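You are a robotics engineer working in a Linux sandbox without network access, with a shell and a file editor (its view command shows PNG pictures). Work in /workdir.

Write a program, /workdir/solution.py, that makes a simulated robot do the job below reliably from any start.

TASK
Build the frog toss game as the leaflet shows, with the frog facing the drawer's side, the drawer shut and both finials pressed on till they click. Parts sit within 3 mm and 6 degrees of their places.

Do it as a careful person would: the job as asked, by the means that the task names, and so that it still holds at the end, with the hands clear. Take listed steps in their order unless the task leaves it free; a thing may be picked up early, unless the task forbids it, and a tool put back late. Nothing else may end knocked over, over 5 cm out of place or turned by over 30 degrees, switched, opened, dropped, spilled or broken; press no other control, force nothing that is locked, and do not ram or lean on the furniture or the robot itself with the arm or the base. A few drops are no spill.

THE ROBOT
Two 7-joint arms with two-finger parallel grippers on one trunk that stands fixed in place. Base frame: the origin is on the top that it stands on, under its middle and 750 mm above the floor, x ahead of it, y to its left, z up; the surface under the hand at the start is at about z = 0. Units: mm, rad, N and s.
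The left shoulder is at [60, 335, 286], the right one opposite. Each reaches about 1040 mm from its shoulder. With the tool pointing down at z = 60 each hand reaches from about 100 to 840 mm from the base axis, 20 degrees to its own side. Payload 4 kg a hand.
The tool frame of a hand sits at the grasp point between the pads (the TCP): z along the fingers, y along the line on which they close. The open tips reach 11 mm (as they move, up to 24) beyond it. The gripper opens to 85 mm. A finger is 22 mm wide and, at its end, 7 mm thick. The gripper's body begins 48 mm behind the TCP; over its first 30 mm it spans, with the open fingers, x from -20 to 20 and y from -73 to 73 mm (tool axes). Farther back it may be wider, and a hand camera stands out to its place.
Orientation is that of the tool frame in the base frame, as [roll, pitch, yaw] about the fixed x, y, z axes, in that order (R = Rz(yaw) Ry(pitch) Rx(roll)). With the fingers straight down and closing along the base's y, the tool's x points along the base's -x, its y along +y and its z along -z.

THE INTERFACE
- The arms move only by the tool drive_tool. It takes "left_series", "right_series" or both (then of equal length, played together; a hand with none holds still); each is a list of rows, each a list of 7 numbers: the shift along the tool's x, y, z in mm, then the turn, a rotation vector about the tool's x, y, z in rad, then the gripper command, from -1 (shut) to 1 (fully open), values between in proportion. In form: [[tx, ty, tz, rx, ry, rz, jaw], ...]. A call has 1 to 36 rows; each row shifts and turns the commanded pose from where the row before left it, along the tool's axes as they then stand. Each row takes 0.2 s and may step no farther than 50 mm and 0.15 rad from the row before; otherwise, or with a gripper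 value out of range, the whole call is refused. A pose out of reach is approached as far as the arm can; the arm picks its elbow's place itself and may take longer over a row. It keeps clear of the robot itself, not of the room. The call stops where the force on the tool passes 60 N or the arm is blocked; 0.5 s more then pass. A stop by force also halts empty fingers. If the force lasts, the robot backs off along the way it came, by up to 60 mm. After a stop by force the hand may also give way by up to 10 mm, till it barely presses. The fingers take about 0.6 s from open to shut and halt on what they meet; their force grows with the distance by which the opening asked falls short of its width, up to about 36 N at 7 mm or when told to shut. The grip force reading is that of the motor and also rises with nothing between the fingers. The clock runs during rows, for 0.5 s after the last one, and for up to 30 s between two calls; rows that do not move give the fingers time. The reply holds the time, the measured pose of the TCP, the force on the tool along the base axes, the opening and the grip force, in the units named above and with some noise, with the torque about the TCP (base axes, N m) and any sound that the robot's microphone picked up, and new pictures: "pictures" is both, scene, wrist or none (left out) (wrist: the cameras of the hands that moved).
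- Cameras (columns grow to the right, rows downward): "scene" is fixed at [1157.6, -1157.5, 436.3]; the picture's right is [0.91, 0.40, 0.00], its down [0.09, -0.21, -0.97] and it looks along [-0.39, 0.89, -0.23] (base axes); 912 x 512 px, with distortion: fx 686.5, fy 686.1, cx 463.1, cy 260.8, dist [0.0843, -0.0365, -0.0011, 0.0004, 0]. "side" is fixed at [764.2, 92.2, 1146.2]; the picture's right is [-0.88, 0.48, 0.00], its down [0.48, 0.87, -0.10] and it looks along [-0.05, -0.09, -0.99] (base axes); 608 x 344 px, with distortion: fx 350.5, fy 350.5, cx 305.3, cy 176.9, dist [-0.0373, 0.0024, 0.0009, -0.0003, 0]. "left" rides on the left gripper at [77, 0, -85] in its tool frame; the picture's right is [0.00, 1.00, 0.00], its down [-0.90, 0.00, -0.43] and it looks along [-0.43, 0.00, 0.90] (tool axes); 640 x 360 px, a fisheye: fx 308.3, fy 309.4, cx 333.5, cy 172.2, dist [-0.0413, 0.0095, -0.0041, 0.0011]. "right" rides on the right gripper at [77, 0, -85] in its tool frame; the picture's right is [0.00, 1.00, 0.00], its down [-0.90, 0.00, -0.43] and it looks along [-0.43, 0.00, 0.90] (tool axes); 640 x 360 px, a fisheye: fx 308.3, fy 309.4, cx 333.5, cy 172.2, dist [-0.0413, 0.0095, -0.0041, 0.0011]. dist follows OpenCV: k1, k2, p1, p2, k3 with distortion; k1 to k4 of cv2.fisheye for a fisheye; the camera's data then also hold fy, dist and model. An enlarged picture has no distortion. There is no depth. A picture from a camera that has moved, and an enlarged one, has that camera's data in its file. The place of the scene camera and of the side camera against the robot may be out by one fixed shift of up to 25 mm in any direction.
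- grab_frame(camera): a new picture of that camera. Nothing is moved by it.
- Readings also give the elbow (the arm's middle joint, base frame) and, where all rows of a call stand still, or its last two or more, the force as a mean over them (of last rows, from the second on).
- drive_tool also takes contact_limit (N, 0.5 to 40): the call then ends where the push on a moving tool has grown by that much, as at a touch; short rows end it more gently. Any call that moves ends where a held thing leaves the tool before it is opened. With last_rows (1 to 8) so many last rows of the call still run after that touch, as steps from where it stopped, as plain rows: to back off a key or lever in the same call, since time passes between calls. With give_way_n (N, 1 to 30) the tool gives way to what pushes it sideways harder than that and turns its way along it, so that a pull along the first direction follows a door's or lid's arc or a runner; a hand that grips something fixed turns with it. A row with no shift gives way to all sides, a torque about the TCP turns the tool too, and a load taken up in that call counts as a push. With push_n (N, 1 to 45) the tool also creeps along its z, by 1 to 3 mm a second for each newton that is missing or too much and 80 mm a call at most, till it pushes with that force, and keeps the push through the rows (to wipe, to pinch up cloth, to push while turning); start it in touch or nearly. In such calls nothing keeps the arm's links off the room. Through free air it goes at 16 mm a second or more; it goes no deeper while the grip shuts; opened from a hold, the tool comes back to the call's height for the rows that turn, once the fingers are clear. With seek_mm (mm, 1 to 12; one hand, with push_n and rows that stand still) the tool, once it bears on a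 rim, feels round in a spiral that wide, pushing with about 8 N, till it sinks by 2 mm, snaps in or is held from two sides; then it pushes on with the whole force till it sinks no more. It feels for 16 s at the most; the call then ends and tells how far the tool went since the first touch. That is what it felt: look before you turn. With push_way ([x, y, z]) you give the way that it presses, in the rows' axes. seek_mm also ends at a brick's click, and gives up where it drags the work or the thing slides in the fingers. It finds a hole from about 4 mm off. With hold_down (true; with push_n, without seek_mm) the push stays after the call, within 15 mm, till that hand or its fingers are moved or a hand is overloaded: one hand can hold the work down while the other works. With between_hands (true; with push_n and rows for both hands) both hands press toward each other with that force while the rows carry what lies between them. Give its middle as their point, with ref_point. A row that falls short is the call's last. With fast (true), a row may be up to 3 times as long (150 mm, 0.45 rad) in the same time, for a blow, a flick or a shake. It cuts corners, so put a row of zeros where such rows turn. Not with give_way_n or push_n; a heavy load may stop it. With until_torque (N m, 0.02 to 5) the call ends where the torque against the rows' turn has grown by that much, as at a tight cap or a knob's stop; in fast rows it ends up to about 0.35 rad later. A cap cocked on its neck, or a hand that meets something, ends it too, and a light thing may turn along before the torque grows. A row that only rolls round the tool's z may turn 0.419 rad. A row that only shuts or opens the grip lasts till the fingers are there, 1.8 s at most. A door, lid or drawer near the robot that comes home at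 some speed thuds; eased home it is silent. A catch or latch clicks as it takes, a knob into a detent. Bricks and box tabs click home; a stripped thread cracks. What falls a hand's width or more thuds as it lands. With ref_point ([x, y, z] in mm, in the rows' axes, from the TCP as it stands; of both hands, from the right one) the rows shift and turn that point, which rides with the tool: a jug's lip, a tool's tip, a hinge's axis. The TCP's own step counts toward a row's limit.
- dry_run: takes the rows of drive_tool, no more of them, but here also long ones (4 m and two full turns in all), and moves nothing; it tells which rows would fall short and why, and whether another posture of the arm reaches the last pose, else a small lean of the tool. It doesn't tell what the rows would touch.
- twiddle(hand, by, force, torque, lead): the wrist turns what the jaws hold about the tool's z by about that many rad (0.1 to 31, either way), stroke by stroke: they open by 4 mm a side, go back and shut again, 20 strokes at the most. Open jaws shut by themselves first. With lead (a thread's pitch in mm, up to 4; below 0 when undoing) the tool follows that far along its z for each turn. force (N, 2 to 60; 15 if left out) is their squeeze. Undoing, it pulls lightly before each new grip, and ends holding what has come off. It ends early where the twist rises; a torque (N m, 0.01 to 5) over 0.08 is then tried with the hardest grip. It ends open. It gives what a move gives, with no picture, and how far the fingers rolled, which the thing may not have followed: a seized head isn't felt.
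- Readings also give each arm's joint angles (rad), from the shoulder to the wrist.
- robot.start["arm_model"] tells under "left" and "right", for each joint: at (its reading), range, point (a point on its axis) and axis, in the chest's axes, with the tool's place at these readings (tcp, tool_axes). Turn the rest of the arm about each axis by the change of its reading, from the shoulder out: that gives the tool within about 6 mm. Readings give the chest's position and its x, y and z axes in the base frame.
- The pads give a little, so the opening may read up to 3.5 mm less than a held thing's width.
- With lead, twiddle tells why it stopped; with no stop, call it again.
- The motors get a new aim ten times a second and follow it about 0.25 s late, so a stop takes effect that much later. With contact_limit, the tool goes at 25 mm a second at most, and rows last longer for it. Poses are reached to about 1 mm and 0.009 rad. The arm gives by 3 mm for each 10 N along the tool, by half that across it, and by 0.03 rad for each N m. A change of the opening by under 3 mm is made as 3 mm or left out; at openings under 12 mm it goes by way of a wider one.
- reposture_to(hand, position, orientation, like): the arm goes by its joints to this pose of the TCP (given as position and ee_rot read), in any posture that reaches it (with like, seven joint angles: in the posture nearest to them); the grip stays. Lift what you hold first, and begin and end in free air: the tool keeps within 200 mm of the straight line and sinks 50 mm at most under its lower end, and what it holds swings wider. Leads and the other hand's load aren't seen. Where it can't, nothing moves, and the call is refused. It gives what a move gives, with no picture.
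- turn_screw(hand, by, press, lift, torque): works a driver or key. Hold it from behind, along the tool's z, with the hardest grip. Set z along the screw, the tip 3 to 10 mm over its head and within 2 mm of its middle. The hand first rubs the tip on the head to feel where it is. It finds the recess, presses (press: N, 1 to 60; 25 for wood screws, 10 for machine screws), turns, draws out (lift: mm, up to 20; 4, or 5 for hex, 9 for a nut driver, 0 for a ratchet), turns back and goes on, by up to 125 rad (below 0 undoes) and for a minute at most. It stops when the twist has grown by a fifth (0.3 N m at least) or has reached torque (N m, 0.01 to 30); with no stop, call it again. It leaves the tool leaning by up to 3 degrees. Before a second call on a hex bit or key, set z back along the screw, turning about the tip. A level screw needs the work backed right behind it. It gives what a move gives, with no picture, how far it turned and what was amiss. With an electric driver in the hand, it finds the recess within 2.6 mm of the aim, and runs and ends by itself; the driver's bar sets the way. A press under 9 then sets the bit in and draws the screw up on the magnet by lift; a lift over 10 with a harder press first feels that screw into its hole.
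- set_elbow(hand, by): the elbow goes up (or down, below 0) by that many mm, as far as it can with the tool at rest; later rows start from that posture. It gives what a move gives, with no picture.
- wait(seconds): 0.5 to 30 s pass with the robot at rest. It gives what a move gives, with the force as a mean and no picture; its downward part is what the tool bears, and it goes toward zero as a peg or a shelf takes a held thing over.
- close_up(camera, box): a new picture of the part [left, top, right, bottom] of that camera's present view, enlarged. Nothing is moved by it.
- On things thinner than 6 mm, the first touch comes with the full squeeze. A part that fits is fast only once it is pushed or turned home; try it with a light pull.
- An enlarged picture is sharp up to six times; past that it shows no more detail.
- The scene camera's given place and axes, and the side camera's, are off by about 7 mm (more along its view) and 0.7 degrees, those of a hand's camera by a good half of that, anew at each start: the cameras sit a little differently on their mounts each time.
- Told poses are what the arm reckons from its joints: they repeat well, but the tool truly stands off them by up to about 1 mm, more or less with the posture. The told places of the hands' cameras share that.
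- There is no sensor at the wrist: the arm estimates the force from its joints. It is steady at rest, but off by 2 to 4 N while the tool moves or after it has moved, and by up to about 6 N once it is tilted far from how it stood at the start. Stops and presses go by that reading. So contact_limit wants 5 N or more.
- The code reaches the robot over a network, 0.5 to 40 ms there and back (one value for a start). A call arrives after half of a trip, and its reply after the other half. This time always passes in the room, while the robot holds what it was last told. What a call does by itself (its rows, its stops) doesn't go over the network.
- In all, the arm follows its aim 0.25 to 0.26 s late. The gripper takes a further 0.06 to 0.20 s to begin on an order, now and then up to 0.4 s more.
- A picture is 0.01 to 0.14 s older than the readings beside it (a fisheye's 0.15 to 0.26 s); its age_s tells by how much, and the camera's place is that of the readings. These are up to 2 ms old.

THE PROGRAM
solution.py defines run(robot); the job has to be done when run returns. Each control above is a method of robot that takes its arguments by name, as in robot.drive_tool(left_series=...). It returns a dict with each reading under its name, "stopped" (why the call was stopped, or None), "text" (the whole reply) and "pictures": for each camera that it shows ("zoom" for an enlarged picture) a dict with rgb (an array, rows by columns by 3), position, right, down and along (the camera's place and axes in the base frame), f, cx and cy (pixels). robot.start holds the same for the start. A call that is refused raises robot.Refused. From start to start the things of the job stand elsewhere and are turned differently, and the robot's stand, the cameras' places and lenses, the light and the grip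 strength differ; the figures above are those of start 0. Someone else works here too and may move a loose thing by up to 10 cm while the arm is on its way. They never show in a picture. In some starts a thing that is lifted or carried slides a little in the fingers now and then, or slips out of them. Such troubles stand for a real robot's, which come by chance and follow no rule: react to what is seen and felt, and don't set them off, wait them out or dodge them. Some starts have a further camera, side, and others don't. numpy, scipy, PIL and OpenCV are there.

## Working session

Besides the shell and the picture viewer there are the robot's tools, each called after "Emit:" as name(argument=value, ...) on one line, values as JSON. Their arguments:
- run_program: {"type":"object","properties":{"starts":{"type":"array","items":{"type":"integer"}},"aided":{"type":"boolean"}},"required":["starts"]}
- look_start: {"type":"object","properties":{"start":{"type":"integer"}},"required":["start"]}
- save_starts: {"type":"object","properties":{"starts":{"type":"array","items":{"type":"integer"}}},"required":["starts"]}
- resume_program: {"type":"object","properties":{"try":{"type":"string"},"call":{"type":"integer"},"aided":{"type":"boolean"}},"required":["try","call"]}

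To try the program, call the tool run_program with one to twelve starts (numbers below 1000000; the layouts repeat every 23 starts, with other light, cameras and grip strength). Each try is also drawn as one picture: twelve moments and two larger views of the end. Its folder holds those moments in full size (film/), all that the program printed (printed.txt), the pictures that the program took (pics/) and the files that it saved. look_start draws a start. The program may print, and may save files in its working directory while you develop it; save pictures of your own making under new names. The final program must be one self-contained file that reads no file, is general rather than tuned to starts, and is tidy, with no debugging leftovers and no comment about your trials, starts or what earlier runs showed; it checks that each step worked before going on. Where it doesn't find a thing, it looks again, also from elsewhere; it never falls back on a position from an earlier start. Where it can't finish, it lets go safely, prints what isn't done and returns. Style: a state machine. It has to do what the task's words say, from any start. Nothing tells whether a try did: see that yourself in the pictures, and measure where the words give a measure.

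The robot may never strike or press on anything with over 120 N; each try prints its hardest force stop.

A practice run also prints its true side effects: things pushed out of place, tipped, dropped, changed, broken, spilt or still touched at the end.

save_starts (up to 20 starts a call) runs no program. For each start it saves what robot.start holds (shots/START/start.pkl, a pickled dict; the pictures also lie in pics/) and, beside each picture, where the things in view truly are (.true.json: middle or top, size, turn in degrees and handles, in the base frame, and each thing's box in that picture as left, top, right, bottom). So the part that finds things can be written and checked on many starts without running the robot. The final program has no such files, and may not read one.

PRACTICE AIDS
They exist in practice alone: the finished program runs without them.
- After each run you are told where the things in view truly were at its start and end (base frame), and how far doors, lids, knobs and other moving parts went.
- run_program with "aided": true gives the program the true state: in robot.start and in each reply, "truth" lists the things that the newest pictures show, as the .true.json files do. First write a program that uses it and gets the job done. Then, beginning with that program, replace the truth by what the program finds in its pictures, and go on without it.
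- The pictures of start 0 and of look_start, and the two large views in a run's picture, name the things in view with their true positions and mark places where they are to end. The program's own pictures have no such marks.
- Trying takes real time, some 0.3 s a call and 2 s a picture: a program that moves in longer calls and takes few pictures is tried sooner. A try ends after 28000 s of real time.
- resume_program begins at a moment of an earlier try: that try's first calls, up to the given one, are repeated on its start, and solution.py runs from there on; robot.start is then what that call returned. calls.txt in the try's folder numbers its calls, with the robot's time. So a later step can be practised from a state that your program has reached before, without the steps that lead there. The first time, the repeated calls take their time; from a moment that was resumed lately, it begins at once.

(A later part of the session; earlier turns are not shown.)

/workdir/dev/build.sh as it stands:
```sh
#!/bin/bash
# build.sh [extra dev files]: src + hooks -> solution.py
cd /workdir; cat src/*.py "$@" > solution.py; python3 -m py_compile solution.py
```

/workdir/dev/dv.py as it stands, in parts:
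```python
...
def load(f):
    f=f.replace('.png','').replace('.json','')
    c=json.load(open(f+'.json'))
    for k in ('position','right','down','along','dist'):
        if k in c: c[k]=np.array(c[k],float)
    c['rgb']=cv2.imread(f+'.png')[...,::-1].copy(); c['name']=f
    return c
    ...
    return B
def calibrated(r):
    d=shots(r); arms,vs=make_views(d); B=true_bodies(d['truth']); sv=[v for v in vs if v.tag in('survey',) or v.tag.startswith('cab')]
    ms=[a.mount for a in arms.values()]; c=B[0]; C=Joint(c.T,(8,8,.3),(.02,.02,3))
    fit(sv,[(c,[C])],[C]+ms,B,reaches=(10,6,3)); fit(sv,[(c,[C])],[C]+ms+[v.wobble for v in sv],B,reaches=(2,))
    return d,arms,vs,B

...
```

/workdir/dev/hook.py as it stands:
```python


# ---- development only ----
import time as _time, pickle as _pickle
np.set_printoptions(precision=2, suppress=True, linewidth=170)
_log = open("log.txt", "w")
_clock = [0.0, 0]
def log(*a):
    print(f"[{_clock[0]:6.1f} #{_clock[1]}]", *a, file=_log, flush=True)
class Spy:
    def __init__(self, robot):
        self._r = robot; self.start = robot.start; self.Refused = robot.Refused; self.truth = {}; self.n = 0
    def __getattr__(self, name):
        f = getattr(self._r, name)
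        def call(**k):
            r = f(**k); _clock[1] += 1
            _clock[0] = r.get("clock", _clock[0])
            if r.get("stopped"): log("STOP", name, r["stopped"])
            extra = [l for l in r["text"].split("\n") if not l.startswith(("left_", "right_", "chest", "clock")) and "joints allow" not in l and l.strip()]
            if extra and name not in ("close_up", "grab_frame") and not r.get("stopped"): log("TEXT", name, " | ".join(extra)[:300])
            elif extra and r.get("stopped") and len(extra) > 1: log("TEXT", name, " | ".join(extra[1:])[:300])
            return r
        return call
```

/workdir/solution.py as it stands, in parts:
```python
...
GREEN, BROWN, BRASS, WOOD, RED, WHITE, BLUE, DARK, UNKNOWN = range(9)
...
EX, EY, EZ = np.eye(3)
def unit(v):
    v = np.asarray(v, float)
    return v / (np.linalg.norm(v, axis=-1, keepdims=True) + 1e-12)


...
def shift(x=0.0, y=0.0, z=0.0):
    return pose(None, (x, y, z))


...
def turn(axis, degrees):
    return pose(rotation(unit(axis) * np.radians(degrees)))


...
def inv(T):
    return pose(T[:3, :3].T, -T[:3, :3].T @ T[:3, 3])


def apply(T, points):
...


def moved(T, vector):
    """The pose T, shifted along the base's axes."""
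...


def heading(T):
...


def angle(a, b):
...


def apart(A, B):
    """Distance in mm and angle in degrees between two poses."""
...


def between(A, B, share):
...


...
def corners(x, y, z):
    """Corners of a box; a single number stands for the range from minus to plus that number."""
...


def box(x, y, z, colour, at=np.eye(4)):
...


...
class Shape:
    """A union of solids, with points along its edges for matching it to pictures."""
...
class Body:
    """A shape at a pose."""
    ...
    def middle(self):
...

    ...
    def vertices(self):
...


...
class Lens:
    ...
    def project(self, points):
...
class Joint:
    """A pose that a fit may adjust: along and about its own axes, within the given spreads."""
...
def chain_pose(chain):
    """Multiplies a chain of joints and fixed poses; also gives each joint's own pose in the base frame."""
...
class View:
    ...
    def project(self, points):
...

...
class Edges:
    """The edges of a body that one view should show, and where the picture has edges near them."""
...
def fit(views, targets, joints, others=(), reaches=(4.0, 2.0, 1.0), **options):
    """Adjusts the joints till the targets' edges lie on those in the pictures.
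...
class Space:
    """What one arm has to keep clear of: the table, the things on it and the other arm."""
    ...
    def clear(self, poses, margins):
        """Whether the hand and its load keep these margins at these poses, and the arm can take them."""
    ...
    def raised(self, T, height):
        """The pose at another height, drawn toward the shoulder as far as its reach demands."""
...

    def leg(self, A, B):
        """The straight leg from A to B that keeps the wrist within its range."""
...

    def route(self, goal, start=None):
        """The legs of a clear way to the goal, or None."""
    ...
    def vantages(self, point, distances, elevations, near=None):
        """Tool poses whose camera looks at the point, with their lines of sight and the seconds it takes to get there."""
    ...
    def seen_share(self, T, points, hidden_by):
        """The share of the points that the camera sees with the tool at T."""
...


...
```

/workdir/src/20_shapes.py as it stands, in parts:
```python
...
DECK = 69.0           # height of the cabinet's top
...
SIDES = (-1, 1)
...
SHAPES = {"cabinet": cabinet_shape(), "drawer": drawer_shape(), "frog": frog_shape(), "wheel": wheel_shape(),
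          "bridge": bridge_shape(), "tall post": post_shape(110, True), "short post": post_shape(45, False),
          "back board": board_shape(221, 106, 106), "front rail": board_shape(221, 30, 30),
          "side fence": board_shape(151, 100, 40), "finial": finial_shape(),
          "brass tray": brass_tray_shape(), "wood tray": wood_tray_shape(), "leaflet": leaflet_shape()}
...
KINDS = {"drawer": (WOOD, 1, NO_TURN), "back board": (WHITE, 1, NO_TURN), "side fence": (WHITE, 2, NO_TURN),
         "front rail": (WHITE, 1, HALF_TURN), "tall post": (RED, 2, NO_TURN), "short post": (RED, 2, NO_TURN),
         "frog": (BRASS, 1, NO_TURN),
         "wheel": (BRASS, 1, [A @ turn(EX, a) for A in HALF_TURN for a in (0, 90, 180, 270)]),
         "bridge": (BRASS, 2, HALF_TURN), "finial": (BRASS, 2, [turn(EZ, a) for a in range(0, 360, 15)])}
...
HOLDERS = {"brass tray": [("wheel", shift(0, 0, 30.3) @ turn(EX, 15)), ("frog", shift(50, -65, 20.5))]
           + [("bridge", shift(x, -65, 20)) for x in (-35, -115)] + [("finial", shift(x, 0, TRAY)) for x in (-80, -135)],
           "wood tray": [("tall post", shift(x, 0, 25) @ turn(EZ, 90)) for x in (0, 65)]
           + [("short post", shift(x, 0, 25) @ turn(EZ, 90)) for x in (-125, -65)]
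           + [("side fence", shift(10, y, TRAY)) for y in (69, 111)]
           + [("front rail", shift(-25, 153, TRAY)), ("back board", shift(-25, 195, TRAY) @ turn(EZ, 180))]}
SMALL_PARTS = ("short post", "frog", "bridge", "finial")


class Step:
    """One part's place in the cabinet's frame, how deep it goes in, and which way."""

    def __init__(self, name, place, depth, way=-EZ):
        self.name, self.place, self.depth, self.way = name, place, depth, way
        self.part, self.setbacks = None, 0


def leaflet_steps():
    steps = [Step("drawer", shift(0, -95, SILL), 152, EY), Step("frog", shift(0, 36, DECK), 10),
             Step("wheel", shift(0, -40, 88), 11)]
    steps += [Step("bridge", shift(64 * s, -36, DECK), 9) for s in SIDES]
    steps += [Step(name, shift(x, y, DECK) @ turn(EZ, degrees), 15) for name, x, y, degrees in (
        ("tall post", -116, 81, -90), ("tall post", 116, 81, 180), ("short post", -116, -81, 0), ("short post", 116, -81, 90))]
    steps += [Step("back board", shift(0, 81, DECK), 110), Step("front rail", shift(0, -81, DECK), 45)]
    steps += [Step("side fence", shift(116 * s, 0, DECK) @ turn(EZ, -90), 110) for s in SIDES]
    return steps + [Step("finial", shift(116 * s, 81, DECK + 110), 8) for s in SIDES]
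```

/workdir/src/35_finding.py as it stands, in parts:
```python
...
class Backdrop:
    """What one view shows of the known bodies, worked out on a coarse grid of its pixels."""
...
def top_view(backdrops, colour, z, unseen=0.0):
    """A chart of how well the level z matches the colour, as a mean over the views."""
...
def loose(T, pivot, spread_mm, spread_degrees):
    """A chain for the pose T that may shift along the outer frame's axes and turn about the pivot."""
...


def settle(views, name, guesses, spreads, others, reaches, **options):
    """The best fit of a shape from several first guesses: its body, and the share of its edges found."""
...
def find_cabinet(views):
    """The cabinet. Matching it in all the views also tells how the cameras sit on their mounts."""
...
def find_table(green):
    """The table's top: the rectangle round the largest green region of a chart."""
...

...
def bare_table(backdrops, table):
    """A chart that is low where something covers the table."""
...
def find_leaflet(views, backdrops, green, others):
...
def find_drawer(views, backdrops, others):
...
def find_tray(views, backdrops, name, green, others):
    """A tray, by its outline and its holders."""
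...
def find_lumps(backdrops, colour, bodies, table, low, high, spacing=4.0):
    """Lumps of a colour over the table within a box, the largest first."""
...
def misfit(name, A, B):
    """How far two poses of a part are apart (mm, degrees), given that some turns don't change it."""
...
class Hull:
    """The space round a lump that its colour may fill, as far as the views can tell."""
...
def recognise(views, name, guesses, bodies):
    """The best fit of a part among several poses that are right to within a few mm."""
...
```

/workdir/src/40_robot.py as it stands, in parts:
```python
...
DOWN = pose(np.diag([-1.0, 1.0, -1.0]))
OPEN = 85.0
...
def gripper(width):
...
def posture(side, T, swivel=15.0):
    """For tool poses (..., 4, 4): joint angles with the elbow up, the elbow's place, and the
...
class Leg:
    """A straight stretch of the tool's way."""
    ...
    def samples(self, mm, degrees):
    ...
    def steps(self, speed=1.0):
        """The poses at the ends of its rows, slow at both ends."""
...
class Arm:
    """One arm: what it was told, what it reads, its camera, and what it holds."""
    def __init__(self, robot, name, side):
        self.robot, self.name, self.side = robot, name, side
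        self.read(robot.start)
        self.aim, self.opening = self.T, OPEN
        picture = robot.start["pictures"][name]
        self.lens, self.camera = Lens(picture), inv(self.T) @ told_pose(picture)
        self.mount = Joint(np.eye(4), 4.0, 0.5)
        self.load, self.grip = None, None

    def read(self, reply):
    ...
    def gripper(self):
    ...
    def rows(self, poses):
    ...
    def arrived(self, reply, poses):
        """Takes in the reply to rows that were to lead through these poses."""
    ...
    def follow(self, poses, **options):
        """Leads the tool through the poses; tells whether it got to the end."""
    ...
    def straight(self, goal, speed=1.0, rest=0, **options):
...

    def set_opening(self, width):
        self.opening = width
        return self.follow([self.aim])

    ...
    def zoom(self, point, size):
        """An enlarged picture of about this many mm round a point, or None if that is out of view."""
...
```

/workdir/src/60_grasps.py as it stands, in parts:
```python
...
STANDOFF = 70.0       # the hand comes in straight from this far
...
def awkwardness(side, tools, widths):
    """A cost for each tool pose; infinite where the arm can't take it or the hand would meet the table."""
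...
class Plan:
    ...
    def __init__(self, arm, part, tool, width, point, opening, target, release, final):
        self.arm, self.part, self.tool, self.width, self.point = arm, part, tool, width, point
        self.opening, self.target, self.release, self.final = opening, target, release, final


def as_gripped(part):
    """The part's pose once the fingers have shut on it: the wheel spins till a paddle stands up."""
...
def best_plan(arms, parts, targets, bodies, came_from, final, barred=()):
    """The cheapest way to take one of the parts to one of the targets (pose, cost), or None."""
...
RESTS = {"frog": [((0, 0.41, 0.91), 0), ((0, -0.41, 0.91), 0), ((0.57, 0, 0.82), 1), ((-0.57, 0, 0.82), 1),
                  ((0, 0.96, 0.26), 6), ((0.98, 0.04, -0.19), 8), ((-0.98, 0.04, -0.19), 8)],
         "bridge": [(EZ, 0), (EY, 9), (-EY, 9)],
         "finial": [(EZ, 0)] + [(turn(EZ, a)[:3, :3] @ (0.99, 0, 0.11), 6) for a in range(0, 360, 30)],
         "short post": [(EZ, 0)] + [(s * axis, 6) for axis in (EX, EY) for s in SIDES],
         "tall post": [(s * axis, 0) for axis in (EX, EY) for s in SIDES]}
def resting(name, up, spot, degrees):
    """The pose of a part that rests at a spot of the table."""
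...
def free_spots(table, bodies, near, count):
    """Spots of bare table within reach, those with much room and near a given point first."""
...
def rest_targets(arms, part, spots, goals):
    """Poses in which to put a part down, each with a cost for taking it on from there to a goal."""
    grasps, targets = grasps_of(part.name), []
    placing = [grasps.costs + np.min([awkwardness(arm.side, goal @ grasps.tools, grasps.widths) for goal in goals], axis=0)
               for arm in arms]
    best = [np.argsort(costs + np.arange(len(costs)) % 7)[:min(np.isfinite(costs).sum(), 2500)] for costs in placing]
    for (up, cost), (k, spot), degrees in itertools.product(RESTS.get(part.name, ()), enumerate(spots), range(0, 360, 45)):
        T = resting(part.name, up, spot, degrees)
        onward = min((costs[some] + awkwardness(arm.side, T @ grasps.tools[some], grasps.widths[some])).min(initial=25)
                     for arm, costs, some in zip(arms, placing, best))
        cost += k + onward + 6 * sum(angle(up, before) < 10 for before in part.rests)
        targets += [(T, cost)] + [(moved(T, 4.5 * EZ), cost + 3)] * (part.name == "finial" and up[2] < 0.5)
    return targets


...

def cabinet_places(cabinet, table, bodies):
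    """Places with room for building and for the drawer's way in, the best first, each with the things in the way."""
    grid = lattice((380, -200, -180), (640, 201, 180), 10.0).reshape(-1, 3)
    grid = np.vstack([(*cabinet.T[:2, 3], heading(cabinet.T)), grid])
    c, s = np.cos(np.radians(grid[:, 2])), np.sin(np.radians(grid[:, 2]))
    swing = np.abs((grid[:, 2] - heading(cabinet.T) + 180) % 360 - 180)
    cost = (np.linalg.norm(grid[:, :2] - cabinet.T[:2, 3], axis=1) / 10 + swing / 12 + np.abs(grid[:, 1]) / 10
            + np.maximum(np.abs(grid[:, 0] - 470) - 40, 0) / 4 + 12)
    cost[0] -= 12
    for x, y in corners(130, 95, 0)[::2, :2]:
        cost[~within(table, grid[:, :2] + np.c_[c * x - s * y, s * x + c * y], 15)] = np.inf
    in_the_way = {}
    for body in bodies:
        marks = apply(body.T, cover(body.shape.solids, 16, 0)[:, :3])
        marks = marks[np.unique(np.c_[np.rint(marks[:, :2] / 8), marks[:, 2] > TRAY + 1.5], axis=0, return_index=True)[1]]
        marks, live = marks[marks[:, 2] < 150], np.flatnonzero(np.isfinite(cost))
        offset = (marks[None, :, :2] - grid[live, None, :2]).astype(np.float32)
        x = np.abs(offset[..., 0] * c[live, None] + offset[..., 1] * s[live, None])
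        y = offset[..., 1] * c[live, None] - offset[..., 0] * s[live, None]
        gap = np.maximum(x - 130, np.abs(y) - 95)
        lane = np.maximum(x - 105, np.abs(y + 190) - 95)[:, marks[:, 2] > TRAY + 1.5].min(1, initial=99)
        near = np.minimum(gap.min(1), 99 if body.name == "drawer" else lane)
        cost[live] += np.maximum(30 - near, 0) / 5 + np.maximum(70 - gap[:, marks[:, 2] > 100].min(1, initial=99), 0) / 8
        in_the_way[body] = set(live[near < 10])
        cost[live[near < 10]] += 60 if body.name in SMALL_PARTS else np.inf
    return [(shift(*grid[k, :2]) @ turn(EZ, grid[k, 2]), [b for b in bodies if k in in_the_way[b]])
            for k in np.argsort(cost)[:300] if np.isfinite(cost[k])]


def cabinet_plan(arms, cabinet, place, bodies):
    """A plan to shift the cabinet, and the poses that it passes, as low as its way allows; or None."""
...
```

View /workdir/start0/pics/000_scene.png

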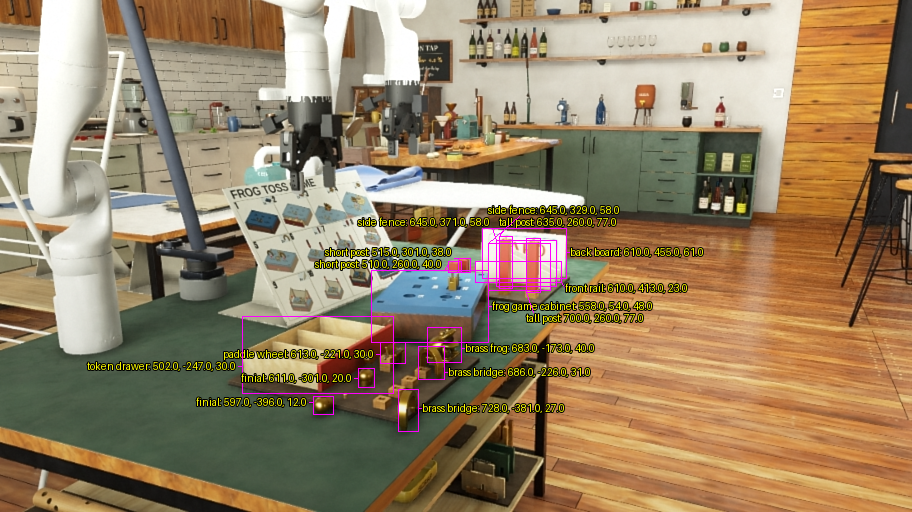

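```bash
cd /workdir; head -c 5000 alltruth.txt; ls runs | tail -15; ls view | head -100 | tr '\n' ' '
```

```text
== 0 ['scene', 'right', 'left', 'side'] [420.0, 185.0, 327.7] [431.0, -161.5, 295.8] [-0.1, -0.1, 285.7] [ 1157.6 -1157.5   436.3]
   back board [610.0, 455.0, 61.0] [221.0, 6.0, 106.0] 180.0 0 [8.0, 114.0] 
   brass bridge [686.0, -226.0, 31.0] [51.0, 12.0, 46.0] 155.0 0 [8.0, 55.0] 
   brass bridge [728.0, -381.0, 27.0] [51.0, 12.0, 46.0] -81.0 11 [0.0, 55.0] 
   brass frog [683.0, -173.0, 40.0] [46.0, 58.0, 58.0] 88.0 0 [11.0, 70.0] 
   finial [597.0, -396.0, 12.0] [24.0, 24.0, 24.0] -4.0 82 [-2.0, 25.0] 
   finial [611.0, -301.0, 20.0] [24.0, 24.0, 24.0] 88.0 0 [8.0, 32.0] 
   frog game cabinet [558.0, 54.0, 48.0] [260.0, 190.0, 96.0] 105.0 0 [0.0, 96.0] 
   front rail [610.0, 413.0, 23.0] [221.0, 6.0, 30.0] 180.0 0 [8.0, 38.0] 
   paddle wheel [613.0, -221.0, 30.0] [52.0, 32.0, 32.0] 88.0 15 [11.0, 50.0] 
   short post [510.0, 260.0, 40.0] [22.0, 22.0, 60.0] 90.0 0 [10.0, 70.0] 
   short post [515.0, 301.0, 38.0] [22.0, 22.0, 60.0] 5.0 0 [8.0, 68.0] 
   side fence [645.0, 329.0, 58.0] [151.0, 6.0, 100.0] 180.0 0 [8.0, 108.0] 
   side fence [645.0, 371.0, 58.0] [151.0, 6.0, 100.0] 180.0 0 [8.0, 108.0] 
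   tall post [635.0, 260.0, 77.0] [22.0, 22.0, 133.0] 90.0 0 [10.0, 143.0] 
   tall post [700.0, 260.0, 77.0] [22.0, 22.0, 133.0] 90.0 0 [10.0, 143.0] 
   token drawer [502.0, -247.0, 30.0] [210.0, 183.0, 44.0] 88.0 0 [8.0, 52.0] 
== 1 ['scene', 'right', 'left', 'side'] [352.0, 133.6, 373.5] [377.9, -262.6, 376.2] [-0.1, -0.0, 285.8] [1116.7 -703.9  407.4]
   back board [577.0, 404.0, 61.0] [221.0, 6.0, 106.0] 175.0 0 [8.0, 114.0] 
   brass bridge [587.0, -375.0, 31.0] [51.0, 12.0, 46.0] -30.0 0 [8.0, 55.0] 
   brass bridge [688.0, -274.0, 23.0] [51.0, 12.0, 46.0] 98.0 0 [0.0, 47.0] 
   brass frog [633.0, -225.0, 40.0] [46.0, 58.0, 58.0] 90.0 0 [11.0, 70.0] 
   finial [665.0, -335.0, 20.0] [24.0, 24.0, 24.0] 41.0 0 [8.0, 32.0] 
   finial [677.0, -446.0, 12.0] [24.0, 24.0, 24.0] -18.0 0 [0.0, 24.0] 
   frog game cabinet [457.0, -11.0, 48.0] [260.0, 190.0, 96.0] 148.0 0 [0.0, 96.0] 
   front rail [573.0, 363.0, 23.0] [221.0, 6.0, 30.0] 175.0 0 [8.0, 38.0] 
   paddle wheel [564.0, -275.0, 30.0] [52.0, 32.0, 32.0] 90.0 15 [11.0, 50.0] 
   short post [427.0, 305.0, 38.0] [22.0, 22.0, 60.0] 135.0 0 [8.0, 68.0] 
   short post [560.0, 119.0, 11.0] [22.0, 22.0, 60.0] 52.0 90 [0.0, 22.0] 
   side fence [601.0, 276.0, 58.0] [151.0, 6.0, 100.0] 175.0 0 [8.0, 108.0] 
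   side fence [604.0, 318.0, 58.0] [151.0, 6.0, 100.0] 175.0 0 [8.0, 108.0] 
   tall post [584.0, 208.0, 77.0] [22.0, 22.0, 133.0] 85.0 0 [10.0, 143.0] 
   tall post [649.0, 202.0, 77.0] [22.0, 22.0, 133.0] 85.0 0 [10.0, 143.0] 
   token drawer [454.0, -305.0, 30.0] [210.0, 183.0, 44.0] 90.0 0 [8.0, 52.0] 
== 2 ['scene', 'right', 'left', 'side'] [424.1, 177.4, 297.1] [424.9, -176.1, 365.8] [0.1, 0.0, 285.8] [1166.6  688.4  421.1]
   back board [552.0, 420.0, 61.0] [221.0, 6.0, 106.0] 180.0 0 [8.0, 114.0] 
   brass bridge [635.0, -332.0, 31.0] [51.0, 12.0, 46.0] -67.0 0 [8.0, 55.0] 
   brass bridge [644.0, -415.0, 27.0] [51.0, 12.0, 46.0] 133.0 11 [0.0, 55.0] 
   brass frog [631.0, -196.0, 37.0] [46.0, 58.0, 58.0] 17.0 0 [8.0, 67.0] 
   finial [586.0, -432.0, 20.0] [24.0, 24.0, 24.0] -162.0 0 [8.0, 32.0] 
   finial [634.0, -281.0, 20.0] [24.0, 24.0, 24.0] 85.0 0 [8.0, 32.0] 
   frog game cabinet [461.0, 22.0, 48.0] [260.0, 190.0, 96.0] 10.0 0 [0.0, 96.0] 
   front rail [552.0, 378.0, 23.0] [221.0, 6.0, 30.0] 180.0 0 [8.0, 38.0] 
   paddle wheel [529.0, -271.0, 30.0] [52.0, 32.0, 32.0] 88.0 15 [11.0, 50.0] 
   short post [441.0, 352.0, 38.0] [22.0, 22.0, 60.0] 83.0 0 [8.0, 68.0] 
   short post [480.0, 284.0, 38.0] [22.0, 22.0, 60.0] -78.0 0 [8.0, 68.0] 
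   side fence [586.0, 294.0, 58.0] [151.0, 6.0, 100.0] 180.0 0 [8.0, 108.0] 
   side fence [586.0, 336.0, 58.0] [151.0, 6.0, 100.0] 180.0 0 [8.0, 108.0] 
   tall post [575.0, 225.0, 77.0] [22.0, 22.0, 133.0] 90.0 0 [10.0, 143.0] 
   tall post [640.0, 224.0, 77.0] [22.0, 22.0, 133.0] 90.0 0 [10.0, 143.0] 
   token drawer [418.0, -297.0, 30.0] [210.0, 183.0, 44.0] 88.0 0 [8.0, 52.0] 
== 3 ['scene', 'right', 'left', 'side'] [359.5, 111.1, 373.1] [479.9, -254.2, 297.8] [-0.0, 0.0, 285.8] [1417.7  576.7  370.2]
   back board [586.0, 444.0, 61.0] [221.0, 6.0, 106.0] 177.0 0 [8.0, 114.0] 
   brass bridge [672.0, -254.0, 34.0] [51.0, 12.0, 46.0] 90.0 0 [11.0, 58.0] 
   brass bridge [693.0, -393.0, 27.0] [51.0, 12.0, 46.0] 66.0 11 [0.0, 55.0] 
   brass frog [749.0, -180.0, 30.0] [46.0, 58.0, 58.0] -27.0 35 [-7.0, 67.0] 
   finial [598.0, -397.0, 12.0] [24.0, 24.0, 24.0] 107.0 0 [0.0, 24.0] 
   finial [715.0, -244.0, 20.0] [24.0, 24.0, 24.0] -104.0 0 [8.0, 32.0] 
   frog game cabinet [597.0, 57.0, 48.0] [260.0, 190.0, 96.0] -14.0 0 [0.0, 96.0] 
   front rail [584.0, 402.0, 23.0] [221.0, 6.0, 30.0] 177.0 0 [8.0, 38.0] 
   paddle wheel [607.0, -219.0, 30.0] [52.0, 32.0, 32.0] 90.0 15 [11.0, 50.0] 
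   short post [470.0, 282.0, 38.0] [22.0, 22.0, 60.0] -175.0 0 [8.0, 68.0] 
   short post [581.0, 476.0, 30.0] [22.0, 22.0, 015_start1
015_start2
015_start3
015_start4
015_start5
016_start1
016_start6
017_start15
017_start17
017_start18
017_start19
017_start20
017_start3
017_start8
017_start9
a.png b.png c.png colours.pkl p1.pkl p15.pkl p17.pkl p18.pkl p19.pkl p20.pkl p3.pkl p6.pkl p8.pkl p9.pkl w1.pkl w15.pkl w17.pkl w18.pkl w19.pkl w20.pkl w3.pkl w6.pkl w8.pkl w9.pkl 
```

```bash
cd /workdir; cat > src/70_scene.py <<'EOF'


# --------------------------------------------------------------------------------------
# The scene: what is known of the things, and the moving and looking that keep it up to date
# --------------------------------------------------------------------------------------

# Places of the left hand (x, y, z, heading); the right hand's are their mirror images
READY, PARKED = (420, 300, 390, 25), (450, 480, 340, 140)
SURVEY = ((340, 450, 385, 35), (590, 450, 360, 35), (540, 190, 365, 90), (560, 220, 365, 165), (430, 430, 385, 250))


class Setback(Exception):
    """Something didn't go as planned."""


def overhead(side, x, y, z, degrees):
    return moved(turn(EZ, degrees * side) @ DOWN, (x, y * side, z))


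def novelty(views, point):
    """Rates lines of sight by how much they differ from those of earlier views."""
    earlier = np.array([unit(point - view.T[:3, 3]) for view in views]).reshape(-1, 3)
    return lambda sights: np.degrees(np.arccos((sights @ earlier.T).max(1, initial=0.57).clip(max=1))) / 7


class Scene:
    """The two arms and the things on the table."""

    def __init__(self, robot):
        self.robot, self.arms = robot, [Arm(robot, "left", 1), Arm(robot, "right", -1)]
        self.table = self.cabinet = None
        self.fixtures, self.loose, self.lumps = [], [], []
        self.built = {}     # the parts that are built in, and their poses in the cabinet's frame

    @property
    def things(self):
        return ([self.cabinet] if self.cabinet else []) + list(self.built) + self.fixtures + self.loose

    @property
    def obstacles(self):
        return self.things + [lump.body for lump in self.lumps]

    @property
    def scenery(self):
        return [self.table] + self.things

    def missing(self, name):
        return KINDS[name][1] - sum(part.name == name for part in self.things)

    def other(self, arm):
        return self.arms[arm is self.arms[0]]

    # ---- moving ----

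    def space(self, arm, also=()):
        return Space(arm, self.other(arm), self.obstacles + list(also))

    def travel(self, arm, legs):
        if legs and not arm.follow([T for leg in legs for T in leg.steps()] + [legs[-1].B] * 2):
            raise Setback(f"the {arm.name} arm was stopped on its way: {arm.stopped}")
        arm.resettle()

    def go(self, arm, goal):
        """Takes a hand to a pose by a clear way; the other hand makes room if it has to."""
        other = self.other(arm)
        crowded = np.linalg.norm(other.T[:2, 3] - goal[:2, 3]) < 260 and not other.load
        legs = None if crowded else self.space(arm).route(goal)
        if legs is None:
            self.park(other)
            legs = self.space(arm).route(goal)
        if legs is None:
            raise Setback(f"the {arm.name} hand has no clear way")
        self.travel(arm, legs)

    def park(self, arm):
        self.travel(arm, self.space(arm).route(overhead(arm.side, *PARKED)))

    def get_ready(self):
        """Takes both hands up over the table, with the elbows raised."""
        for arm in sorted(self.arms, key=lambda arm: -arm.T[2, 3]):
            ready = overhead(arm.side, *READY)
            if self.cabinet:
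                self.go(arm, ready)
            else:
                self.travel(arm, [Leg(arm.aim, ready)])
            if arm.joints[1] < 0:
                arm.reposture()

    # ---- looking ----

    def view(self, arm, point=None, size=None, wobble=None):
        """A view from where the hand is: enlarged round a point, or all of it. None if the point is out of view."""
        picture = arm.zoom(point, size) if size else self.robot.grab_frame(camera=arm.name)["pictures"][arm.name]
        return picture and arm.view(picture, wobble, [self.other(arm)])

    def find_vantage(self, arm, points, hidden_by, worth, distances, elevations, also=()):
        """The legs of a way to where the hand's camera sees the points well, or None."""
        space = self.space(arm, also)
        poses, sights, seconds = space.vantages(points.mean(0), distances, elevations)
        costs, best, least, shares = seconds - worth(sights), None, np.inf, {}
        for k in np.argsort(costs)[:900]:
            if costs[k] >= least - 0.5:
                break
            eye = tuple(np.rint((poses[k] @ arm.camera)[:3, 3]))
            if eye not in shares:
                shares[eye] = space.seen_share(poses[k], points, hidden_by)
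            cost = costs[k] + 14 * max(0.9 - shares[eye], 0)
            if shares[eye] > 0.3 and cost < least - 0.5 and space.clear(poses[k], 25):
                legs = space.route(poses[k])
                if legs is not None:
                    best, least = legs, cost
        return best

    def look_round(self, point, size, count, views=(), body=None, distances=(230, 290), elevations=(42, 55, 70), arms=None):
        """Adds to some views of a point till there are so many, each from another side."""
        views, hidden_by = list(views), [b for b in self.obstacles if b is not body]
        for arm in arms or sorted(self.arms, key=lambda arm: (arm.load is not None, -arm.side * point[1])):
            if len(views) < count and np.linalg.norm(self.other(arm).T[:2, 3] - point[:2]) < 330:
                self.park(self.other(arm))
            while len(views) < count:
                legs = self.find_vantage(arm, point + corners(9, 9, 6), hidden_by, novelty(views, point), distances, elevations)
                self.travel(arm, legs)
                view = legs is not None and self.view(arm, point, size)
                if not view:
                    break
                views.append(view)
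        return views

    def overview(self):
        """Views of the whole table, taken by both hands at once."""
        self.get_ready()
        views = []
        for stop in SURVEY:
            ways = [self.space(arm).leg(arm.aim, overhead(arm.side, *stop)).steps() for arm in self.arms]
            ways = [way + [way[-1]] * (max(map(len, ways)) + 3 - len(way)) for way in ways]
            reply = self.robot.drive_tool(pictures="wrist", **{f"{arm.name}_series": arm.rows(way)
                                                               for arm, way in zip(self.arms, ways)})
            if not all([arm.arrived(reply, way) for arm, way in zip(self.arms, ways)]):
                raise Setback("an arm was stopped while it looked over the table")
            views += [arm.view(reply["pictures"][arm.name], None, [self.other(arm)]) for arm in self.arms]
        return views

    def measure(self, views, reaches, targets=(), joints=(), spreads=((2, 2, 0.1), (0.01, 0.01, 1)), **options):
        """Fits the cabinet with all that is built in, and further targets. Gives each body's share of edges found."""
        base = Joint(self.cabinet.T, *spreads)
        seats = {part: Joint(np.eye(4), *PLAY.get(part.name, (0.3, 0.4))) for part in self.built}
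        targets = [*targets, (self.cabinet, [base])] + [(part, [base, self.built[part], seats[part]]) for part in seats]
        joints = [*joints, base, *seats.values(), *{view.wobble: None for view in views}]
        shares = fit(views, targets, joints, self.scenery, reaches, **options)
        self.built = {part: inv(base.T) @ part.T for part in seats}
        return {body: share for (body, _), share in zip(targets, shares)}

    # ---- finding ----

    def survey(self):
        """Looks over the table and finds all that it can."""
        views = self.overview()
        self.lumps = []
        self.locate_cabinet(views)
        if not self.table:
            self.table = find_table(top_view([Backdrop(view, [self.cabinet]) for view in views], GREEN, 0))
            self.locate_drawer(views)
            self.locate_fixtures(views)
            self.calibrate(views)
        self.confirm_parts(views)
        self.locate_drawer(views)
        self.find_parts(views, np.array([150, -750, 2]), np.array([950, 750, 75]))

    def locate_cabinet(self, views):
        if self.cabinet and self.measure(views, (8, 4, 2), spreads=FLAT)[self.cabinet] > 0.55:
            return
        cabinet, share = find_cabinet(views)
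        log("cabinet", show(cabinet.T), round(share, 2))  # dev
        if share < 0.4:
            raise Setback("the cabinet wasn't found")
        self.cabinet = self.cabinet or cabinet
        self.cabinet.T = cabinet.T
        self.measure(views, (3, 2), spreads=FLAT)

    def locate_drawer(self, views):
        if self.missing("drawer"):
            drawer, share = find_drawer(views, [Backdrop(view, self.things) for view in views], self.scenery)
            log("drawer", show(drawer.T), round(share, 2))  # dev
            self.loose += [drawer] * (share > 0.5)

    def locate_fixtures(self, views):
        """Finds the trays and the leaflet, and supposes the large parts in their holders."""
        backdrops = [Backdrop(view, self.things) for view in views]
        green = bare_table(backdrops, self.table)
        for name in HOLDERS:
            tray, share = find_tray(views, backdrops, name, green, self.scenery)
            log(name, show(tray.T), round(share, 2))  # dev
            self.fixtures.append(tray)
        backdrops = [Backdrop(view, self.things) for view in views]
        self.fixtures.append(find_leaflet(views, backdrops, bare_table(backdrops, self.table), self.scenery)[0])
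        self.loose += [part for name in KINDS if name not in SMALL_PARTS for part in self.in_holders(name)]

    def in_holders(self, name):
        return [Body(SHAPES[name], tray.T @ T, name) for tray in self.fixtures
                for kind, T in HOLDERS.get(tray.name, ()) if kind == name]

    def calibrate(self, views):
        """Works out how the cameras sit on their mounts, from close views of the cabinet as well."""
        point = apply(self.cabinet.T, (0, 0, DECK))
        for arm in self.arms:
            views = views + self.look_round(point, 330, 2, (), self.cabinet, (330,), (50, 65), [arm])
        trays = [(tray, [Joint(tray.T, *FLAT)]) for tray in self.fixtures if tray.name in HOLDERS]
        wood_tray, (joint,) = trays[-1]
        held = [(part, [joint, inv(wood_tray.T) @ part.T]) for part in self.loose if KINDS[part.name][0] in (RED, WHITE)]
        joints = [chain[0] for _, chain in trays] + [arm.mount for arm in self.arms]
        shares = self.measure(views, (3, 2), trays + held, joints, FLAT, most=100)
        log("calibrated", np.array(list(shares.values())), *[off(arm.mount) for arm in self.arms])  # dev

    def confirm_parts(self, views):
        """Forgets the loose parts that the views don't show where they are thought to be."""
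        for part in [p for p in self.loose if all(p is not arm.load for arm in self.arms)]:
            others = [body for body in self.scenery if body is not part]
            found, share = settle(views, part.name, [part.T], (1.5, 2), others, (3, 2))
            log("confirm", part.name, np.array(apart(found.T, part.T)), round(share, 2))  # dev
            if share < 0.45:
                self.loose.remove(part)
            elif part.name not in SMALL_PARTS:
                part.T = found.T

    def wanted(self, colour):
        return [name for name, kind in KINDS.items() if kind[0] == colour and self.missing(name)]

    def lumps_in(self, views, colours, low, high):
        backdrops = [Backdrop(view, self.scenery) for view in views]
        return [lump for colour in colours for lump in find_lumps(backdrops, colour, self.things, self.table, low, high)]

    def find_parts(self, views, low, high):
        """Finds the missing parts that lie within a box. What it can't make out stays an obstacle."""
        waiting = self.lumps_in(views, [colour for colour in (BRASS, RED) if self.wanted(colour)], low, high)
        self.lumps = [lump for lump in self.lumps if ((lump.middle < low) | (lump.middle > high)).any()] + waiting
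        log("lumps", [(l.colour, l.middle.round(), len(l.points)) for l in waiting])  # dev
        for _ in range(16):
            waiting = [lump for lump in waiting if self.wanted(lump.colour)]
            if not waiting:
                break
            lump = max(waiting, key=lambda lump: (lump.colour, len(lump.points)))
            waiting.remove(lump)
            close = self.identify(lump, views)
            if close:
                rest = self.lumps_in(close + views, [lump.colour], lump.points.min(0) - 4, lump.points.max(0) + 5)
                self.lumps = [other for other in self.lumps if other is not lump] + rest
                waiting += rest
        self.lumps = [lump for lump in self.lumps if self.wanted(lump.colour)]

    def identify(self, lump, wide):
        """Looks at a lump till it knows a part in it. Gives the close views if it does."""
        views = []
        for count in (3, 5):
            views = self.look_round(lump.middle, max(130, lump.size + 45), count, views, lump.body)
            hull = Hull(lump, views + wide, self.scenery)
            for name in self.wanted(lump.colour) if len(views) > 1 else ():
                guesses = hull.poses(name, 10) + [part.T for part in self.in_holders(name)
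                                                  if np.linalg.norm(part.middle - lump.middle) < 25]
                part, share = recognise(views, name, guesses, self.scenery) if guesses else (None, 0)
                log("identify", lump.middle.round(), len(views), name, len(guesses), round(share, 2), part and show(part.T))  # dev
                if share > GOOD_FIT:
                    snap("found", views[:2], [part], self.scenery)  # dev
                    self.loose.append(part)
                    return views
            if not hull.filled.any():
                break
        return None

    def search(self, point):
        """Looks for the missing parts round a point."""
        point = np.r_[point[:2], 30]
        views = self.look_round(point + 50 * EZ, None, 5, (), self.cabinet, (260, 330), (50, 62, 75))
        self.locate_drawer(views)
        self.find_parts(views, point - (170, 170, 28), point + (170, 170, 110))

    def look_again(self, part):
        """Looks where a part should be. Tells whether it is there; if not, it is forgotten."""
        views = self.look_round(part.middle, 2 * part.shape.radius + 70, 3, (), part)
        self.loose.remove(part)
        found, share = recognise(views, part.name, [settle(views, part.name, [part.T], (6, 20), self.scenery, (9, 6))[0].T, part.T],
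                                 self.scenery) if views else (None, 0)
        log("look again", part.name, round(share, 2), found and np.array(apart(found.T, part.T)))  # dev
        if share > (GOOD_FIT if part.name in SMALL_PARTS else 0.55):
            part.T = found.T
            self.loose.append(part)
        return part in self.loose
EOF
cat > src/80_builder.py <<'EOF'


# --------------------------------------------------------------------------------------
# The state machine. Each state does one thing, checks it, and gives the next state.
# --------------------------------------------------------------------------------------

MOST_SETBACKS = 10      # for one step of the leaflet
DRAWER_LEFT_OUT = 60.0  # the hand sets the drawer in this far from home, then pushes it shut
SEEN = 0.5              # a thing is where it is expected if this share of its edges is found


class Builder:

    def __init__(self, robot):
        self.robot, self.scene, self.steps = robot, Scene(robot), leaflet_steps()
        self.plan = self.origin = self.hold = self.last_seen = None
        self.barred, self.cabinet_way, self.cabinet_moves, self.watching = [], None, 0, False

    def run(self):
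        state = self.survey
        while state:
            log("STATE", state.__name__, self.step and self.step.name)  # dev
            checkpoint(self, state)  # dev
            try:
                state = state()
            except (Setback, self.robot.Refused) as trouble:
                state = self.after(trouble, self.recover)

    @property
    def step(self):
        """The first step of the leaflet that isn't done."""
        return next((step for step in self.steps if not step.done), None)

    @property
    def arm(self):
        return self.plan.arm

    def after(self, trouble, state):
        """Notes a setback; gives the state that deals with it, unless there were too many."""
        step = self.step or self.steps[-1]
        step.setbacks += 1
        print(f"{step.name}: {trouble}")
        log("SETBACK", trouble)  # dev
        return state if step.setbacks <= MOST_SETBACKS else self.give_up if step.setbacks <= MOST_SETBACKS + 2 else None

    def seat(self, step):
        """The step's place, as it is in the base frame now."""
        return (step.base.part if step.base else self.scene.cabinet).T @ step.place

    def way(self, step):
        return self.scene.cabinet.T[:3, :3] @ step.way

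    def goal(self, step):
        """Where the hand is to leave the step's part."""
        return self.seat(step) @ shift(0, -DRAWER_LEFT_OUT, 1) if step.name == "drawer" else self.seat(step)

    def tool_before_entry(self, gap, lift=0.0):
        """The tool's pose with the held part lined up, this far from entering its place."""
        step = self.step
        depth = step.depth - DRAWER_LEFT_OUT * (step.name == "drawer")
        part = moved(self.goal(step) @ self.plan.symmetry, lift * EZ - self.way(step) * (depth + gap))
        return part @ inv(self.arm.grip)

    # ---- finding and planning ----

    def survey(self):
        self.scene.survey()
        return self.choose

    def choose(self):
        """Decides what is to be done next."""
        step = self.step
        if any(arm.load for arm in self.scene.arms):
            return self.check_grip
        if not step:
            return self.finish
        if step.part:
            return self.shut_drawer if step.name == "drawer" else self.press_finial
        if not any(part.name == step.name for part in self.scene.loose):
            return self.search
        return self.make_room if step.name == "drawer" else self.plan_step

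    def search(self):
        """Looks for a missing part: where it was last seen, then all over the table."""
        scene, name = self.scene, self.step.name
        spots = [] if self.last_seen is None else [self.last_seen]
        spots += [None] + [body.middle for body in [scene.cabinet] + scene.fixtures[:2]]
        for spot in spots:
            scene.survey() if spot is None else scene.search(spot)
            if any(part.name == name for part in scene.loose):
                return self.choose
        self.step.setbacks += 3
        return self.after("it wasn't found", self.choose)

    def make_room(self):
        """Sees to it that the cabinet stands where the drawer can go in and the hands can work."""
        scene, cabinet = self.scene, self.scene.cabinet
        others = [body for body in scene.obstacles if body is not cabinet]
        for place, in_the_way in cabinet_places(cabinet, scene.table, others, 12 + 25 * self.cabinet_moves)[::3]:
            log("place", show(place), [b.name for b in in_the_way])  # dev
            if in_the_way:
                lane = Body(Shape([box(150, (-300, 115), (0, 50), UNKNOWN)], 1e3), place)
                self.plan = self.plan_rest(in_the_way[:1], [], [lane])
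            elif apart(place, cabinet.T)[0] < 0.5 and apart(place, cabinet.T)[1] < 0.5:
                return self.plan_step
            else:
                self.plan, self.cabinet_way = cabinet_plan(scene.arms, cabinet, place, others) or (None, None)
            if self.plan:
                return self.approach
        return self.plan_step

    def plan_rest(self, parts, goals, also=()):
        """A plan to put one of the parts down on a free spot, the better to take it to a goal from there."""
        scene = self.scene
        for part in parts:
            spots = free_spots(scene.table, [b for b in scene.obstacles if b is not part] + list(also), part.middle, 3)
            targets = rest_targets(scene.arms, part, spots, goals)
            plan = best_plan(scene.arms, [part], targets, scene.obstacles, 30 * EZ, False, self.barred)
            if plan:
                return plan
        return None

    def plan_step(self):
        """Chooses the part, the hand and the grasp."""
        scene, step = self.scene, self.step
        parts = [part for part in scene.loose if part.name == step.name]
        goals = [self.goal(step) @ symmetry for symmetry in KINDS[step.name][2]]
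        came_from = -self.way(step) * (min(step.depth, 100) + 10)
        self.plan = best_plan(scene.arms, parts, [(goal, 0) for goal in goals], scene.obstacles, came_from, True, self.barred)
        if self.plan:
            self.plan.symmetry = inv(self.goal(step)) @ self.plan.target
        else:
            self.plan = self.plan_rest(parts, goals[::len(goals) // 8 + 1])
        return self.approach if self.plan else self.after("no grasp was found", self.survey)

    # ---- taking a part ----

    def approach(self):
        """Takes the open hand in front of the part, and looks whether it is still there."""
        scene, plan, arm, part = self.scene, self.plan, self.arm, self.plan.part
        arm.opening, self.watching, self.last_seen = plan.opening, False, part.middle
        scene.go(arm, as_gripped(part) @ plan.tool @ shift(z=-STANDOFF))
        view = scene.view(arm, apply(part.T, plan.point), min(2 * part.shape.radius + 60, 200))
        others = [body for body in scene.scenery if body is not part]
        spreads = ((3, 3, 0.1), (0.02, 0.02, 2)) if part is scene.cabinet else ((3, 3, 0.8), (1.5, 1.5, 4))
        found, share = settle([view], part.name, [part.T], spreads, others, (4, 2, 1))
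        log("standoff", part.name, round(share, 2), found.middle - part.middle, round(apart(found.T, part.T)[1], 1))  # dev
        snap("standoff", [view], [found], others)  # dev
        if share < SEEN:
            self.barred.append((arm.side, part.T @ plan.tool))
            return self.after(f"the {part.name} isn't where it was", self.look_again)
        part.T = found.T
        return self.grasp

    def look_again(self):
        if self.plan.part is self.scene.cabinet:
            return self.survey
        if not self.scene.look_again(self.plan.part):
            self.scene.search(self.last_seen)
        return self.choose

    def grasp(self):
        plan, arm, part = self.plan, self.arm, self.plan.part
        tool = as_gripped(part) @ plan.tool
        arm.straight(tool @ shift(z=20 - STANDOFF))
        reached = arm.creep(tool, 4.0, 10)
        if reached:
            arm.set_opening(0)
        log("grasp", reached, arm.width, plan.width, (inv(tool) @ arm.T)[:3, 3], arm.force)  # dev
        if not reached or not plan.width - 5.5 < arm.width < plan.width + 4:
            self.barred.append((arm.side, tool))
            self.let_go(plan.opening)
            return self.after(f"the fingers missed the {part.name}", self.look_again)
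        part.T = self.origin = as_gripped(part)
        arm.load, arm.grip, arm.held_width = part, inv(tool) @ part.T, arm.width
        spreads = ((3, 2, 3), 8) if part.name in ("frog", "finial") else ((3, 0.8, 3), (0.7, 5, 0.7))
        self.hold = loose(arm.grip, apply(arm.grip, plan.point), *spreads)
        return self.shift_cabinet if part is self.scene.cabinet else self.lift

    def let_go(self, opening):
        """Opens the fingers and draws them back."""
        arm = self.arm
        arm.load = None
        arm.set_opening(opening)
        arm.creep(arm.aim @ shift(z=-25), 5.0, 15)
        arm.straight(arm.aim @ shift(z=25 - STANDOFF), rest=2)
        arm.resettle()

    def lift(self):
        arm = self.arm
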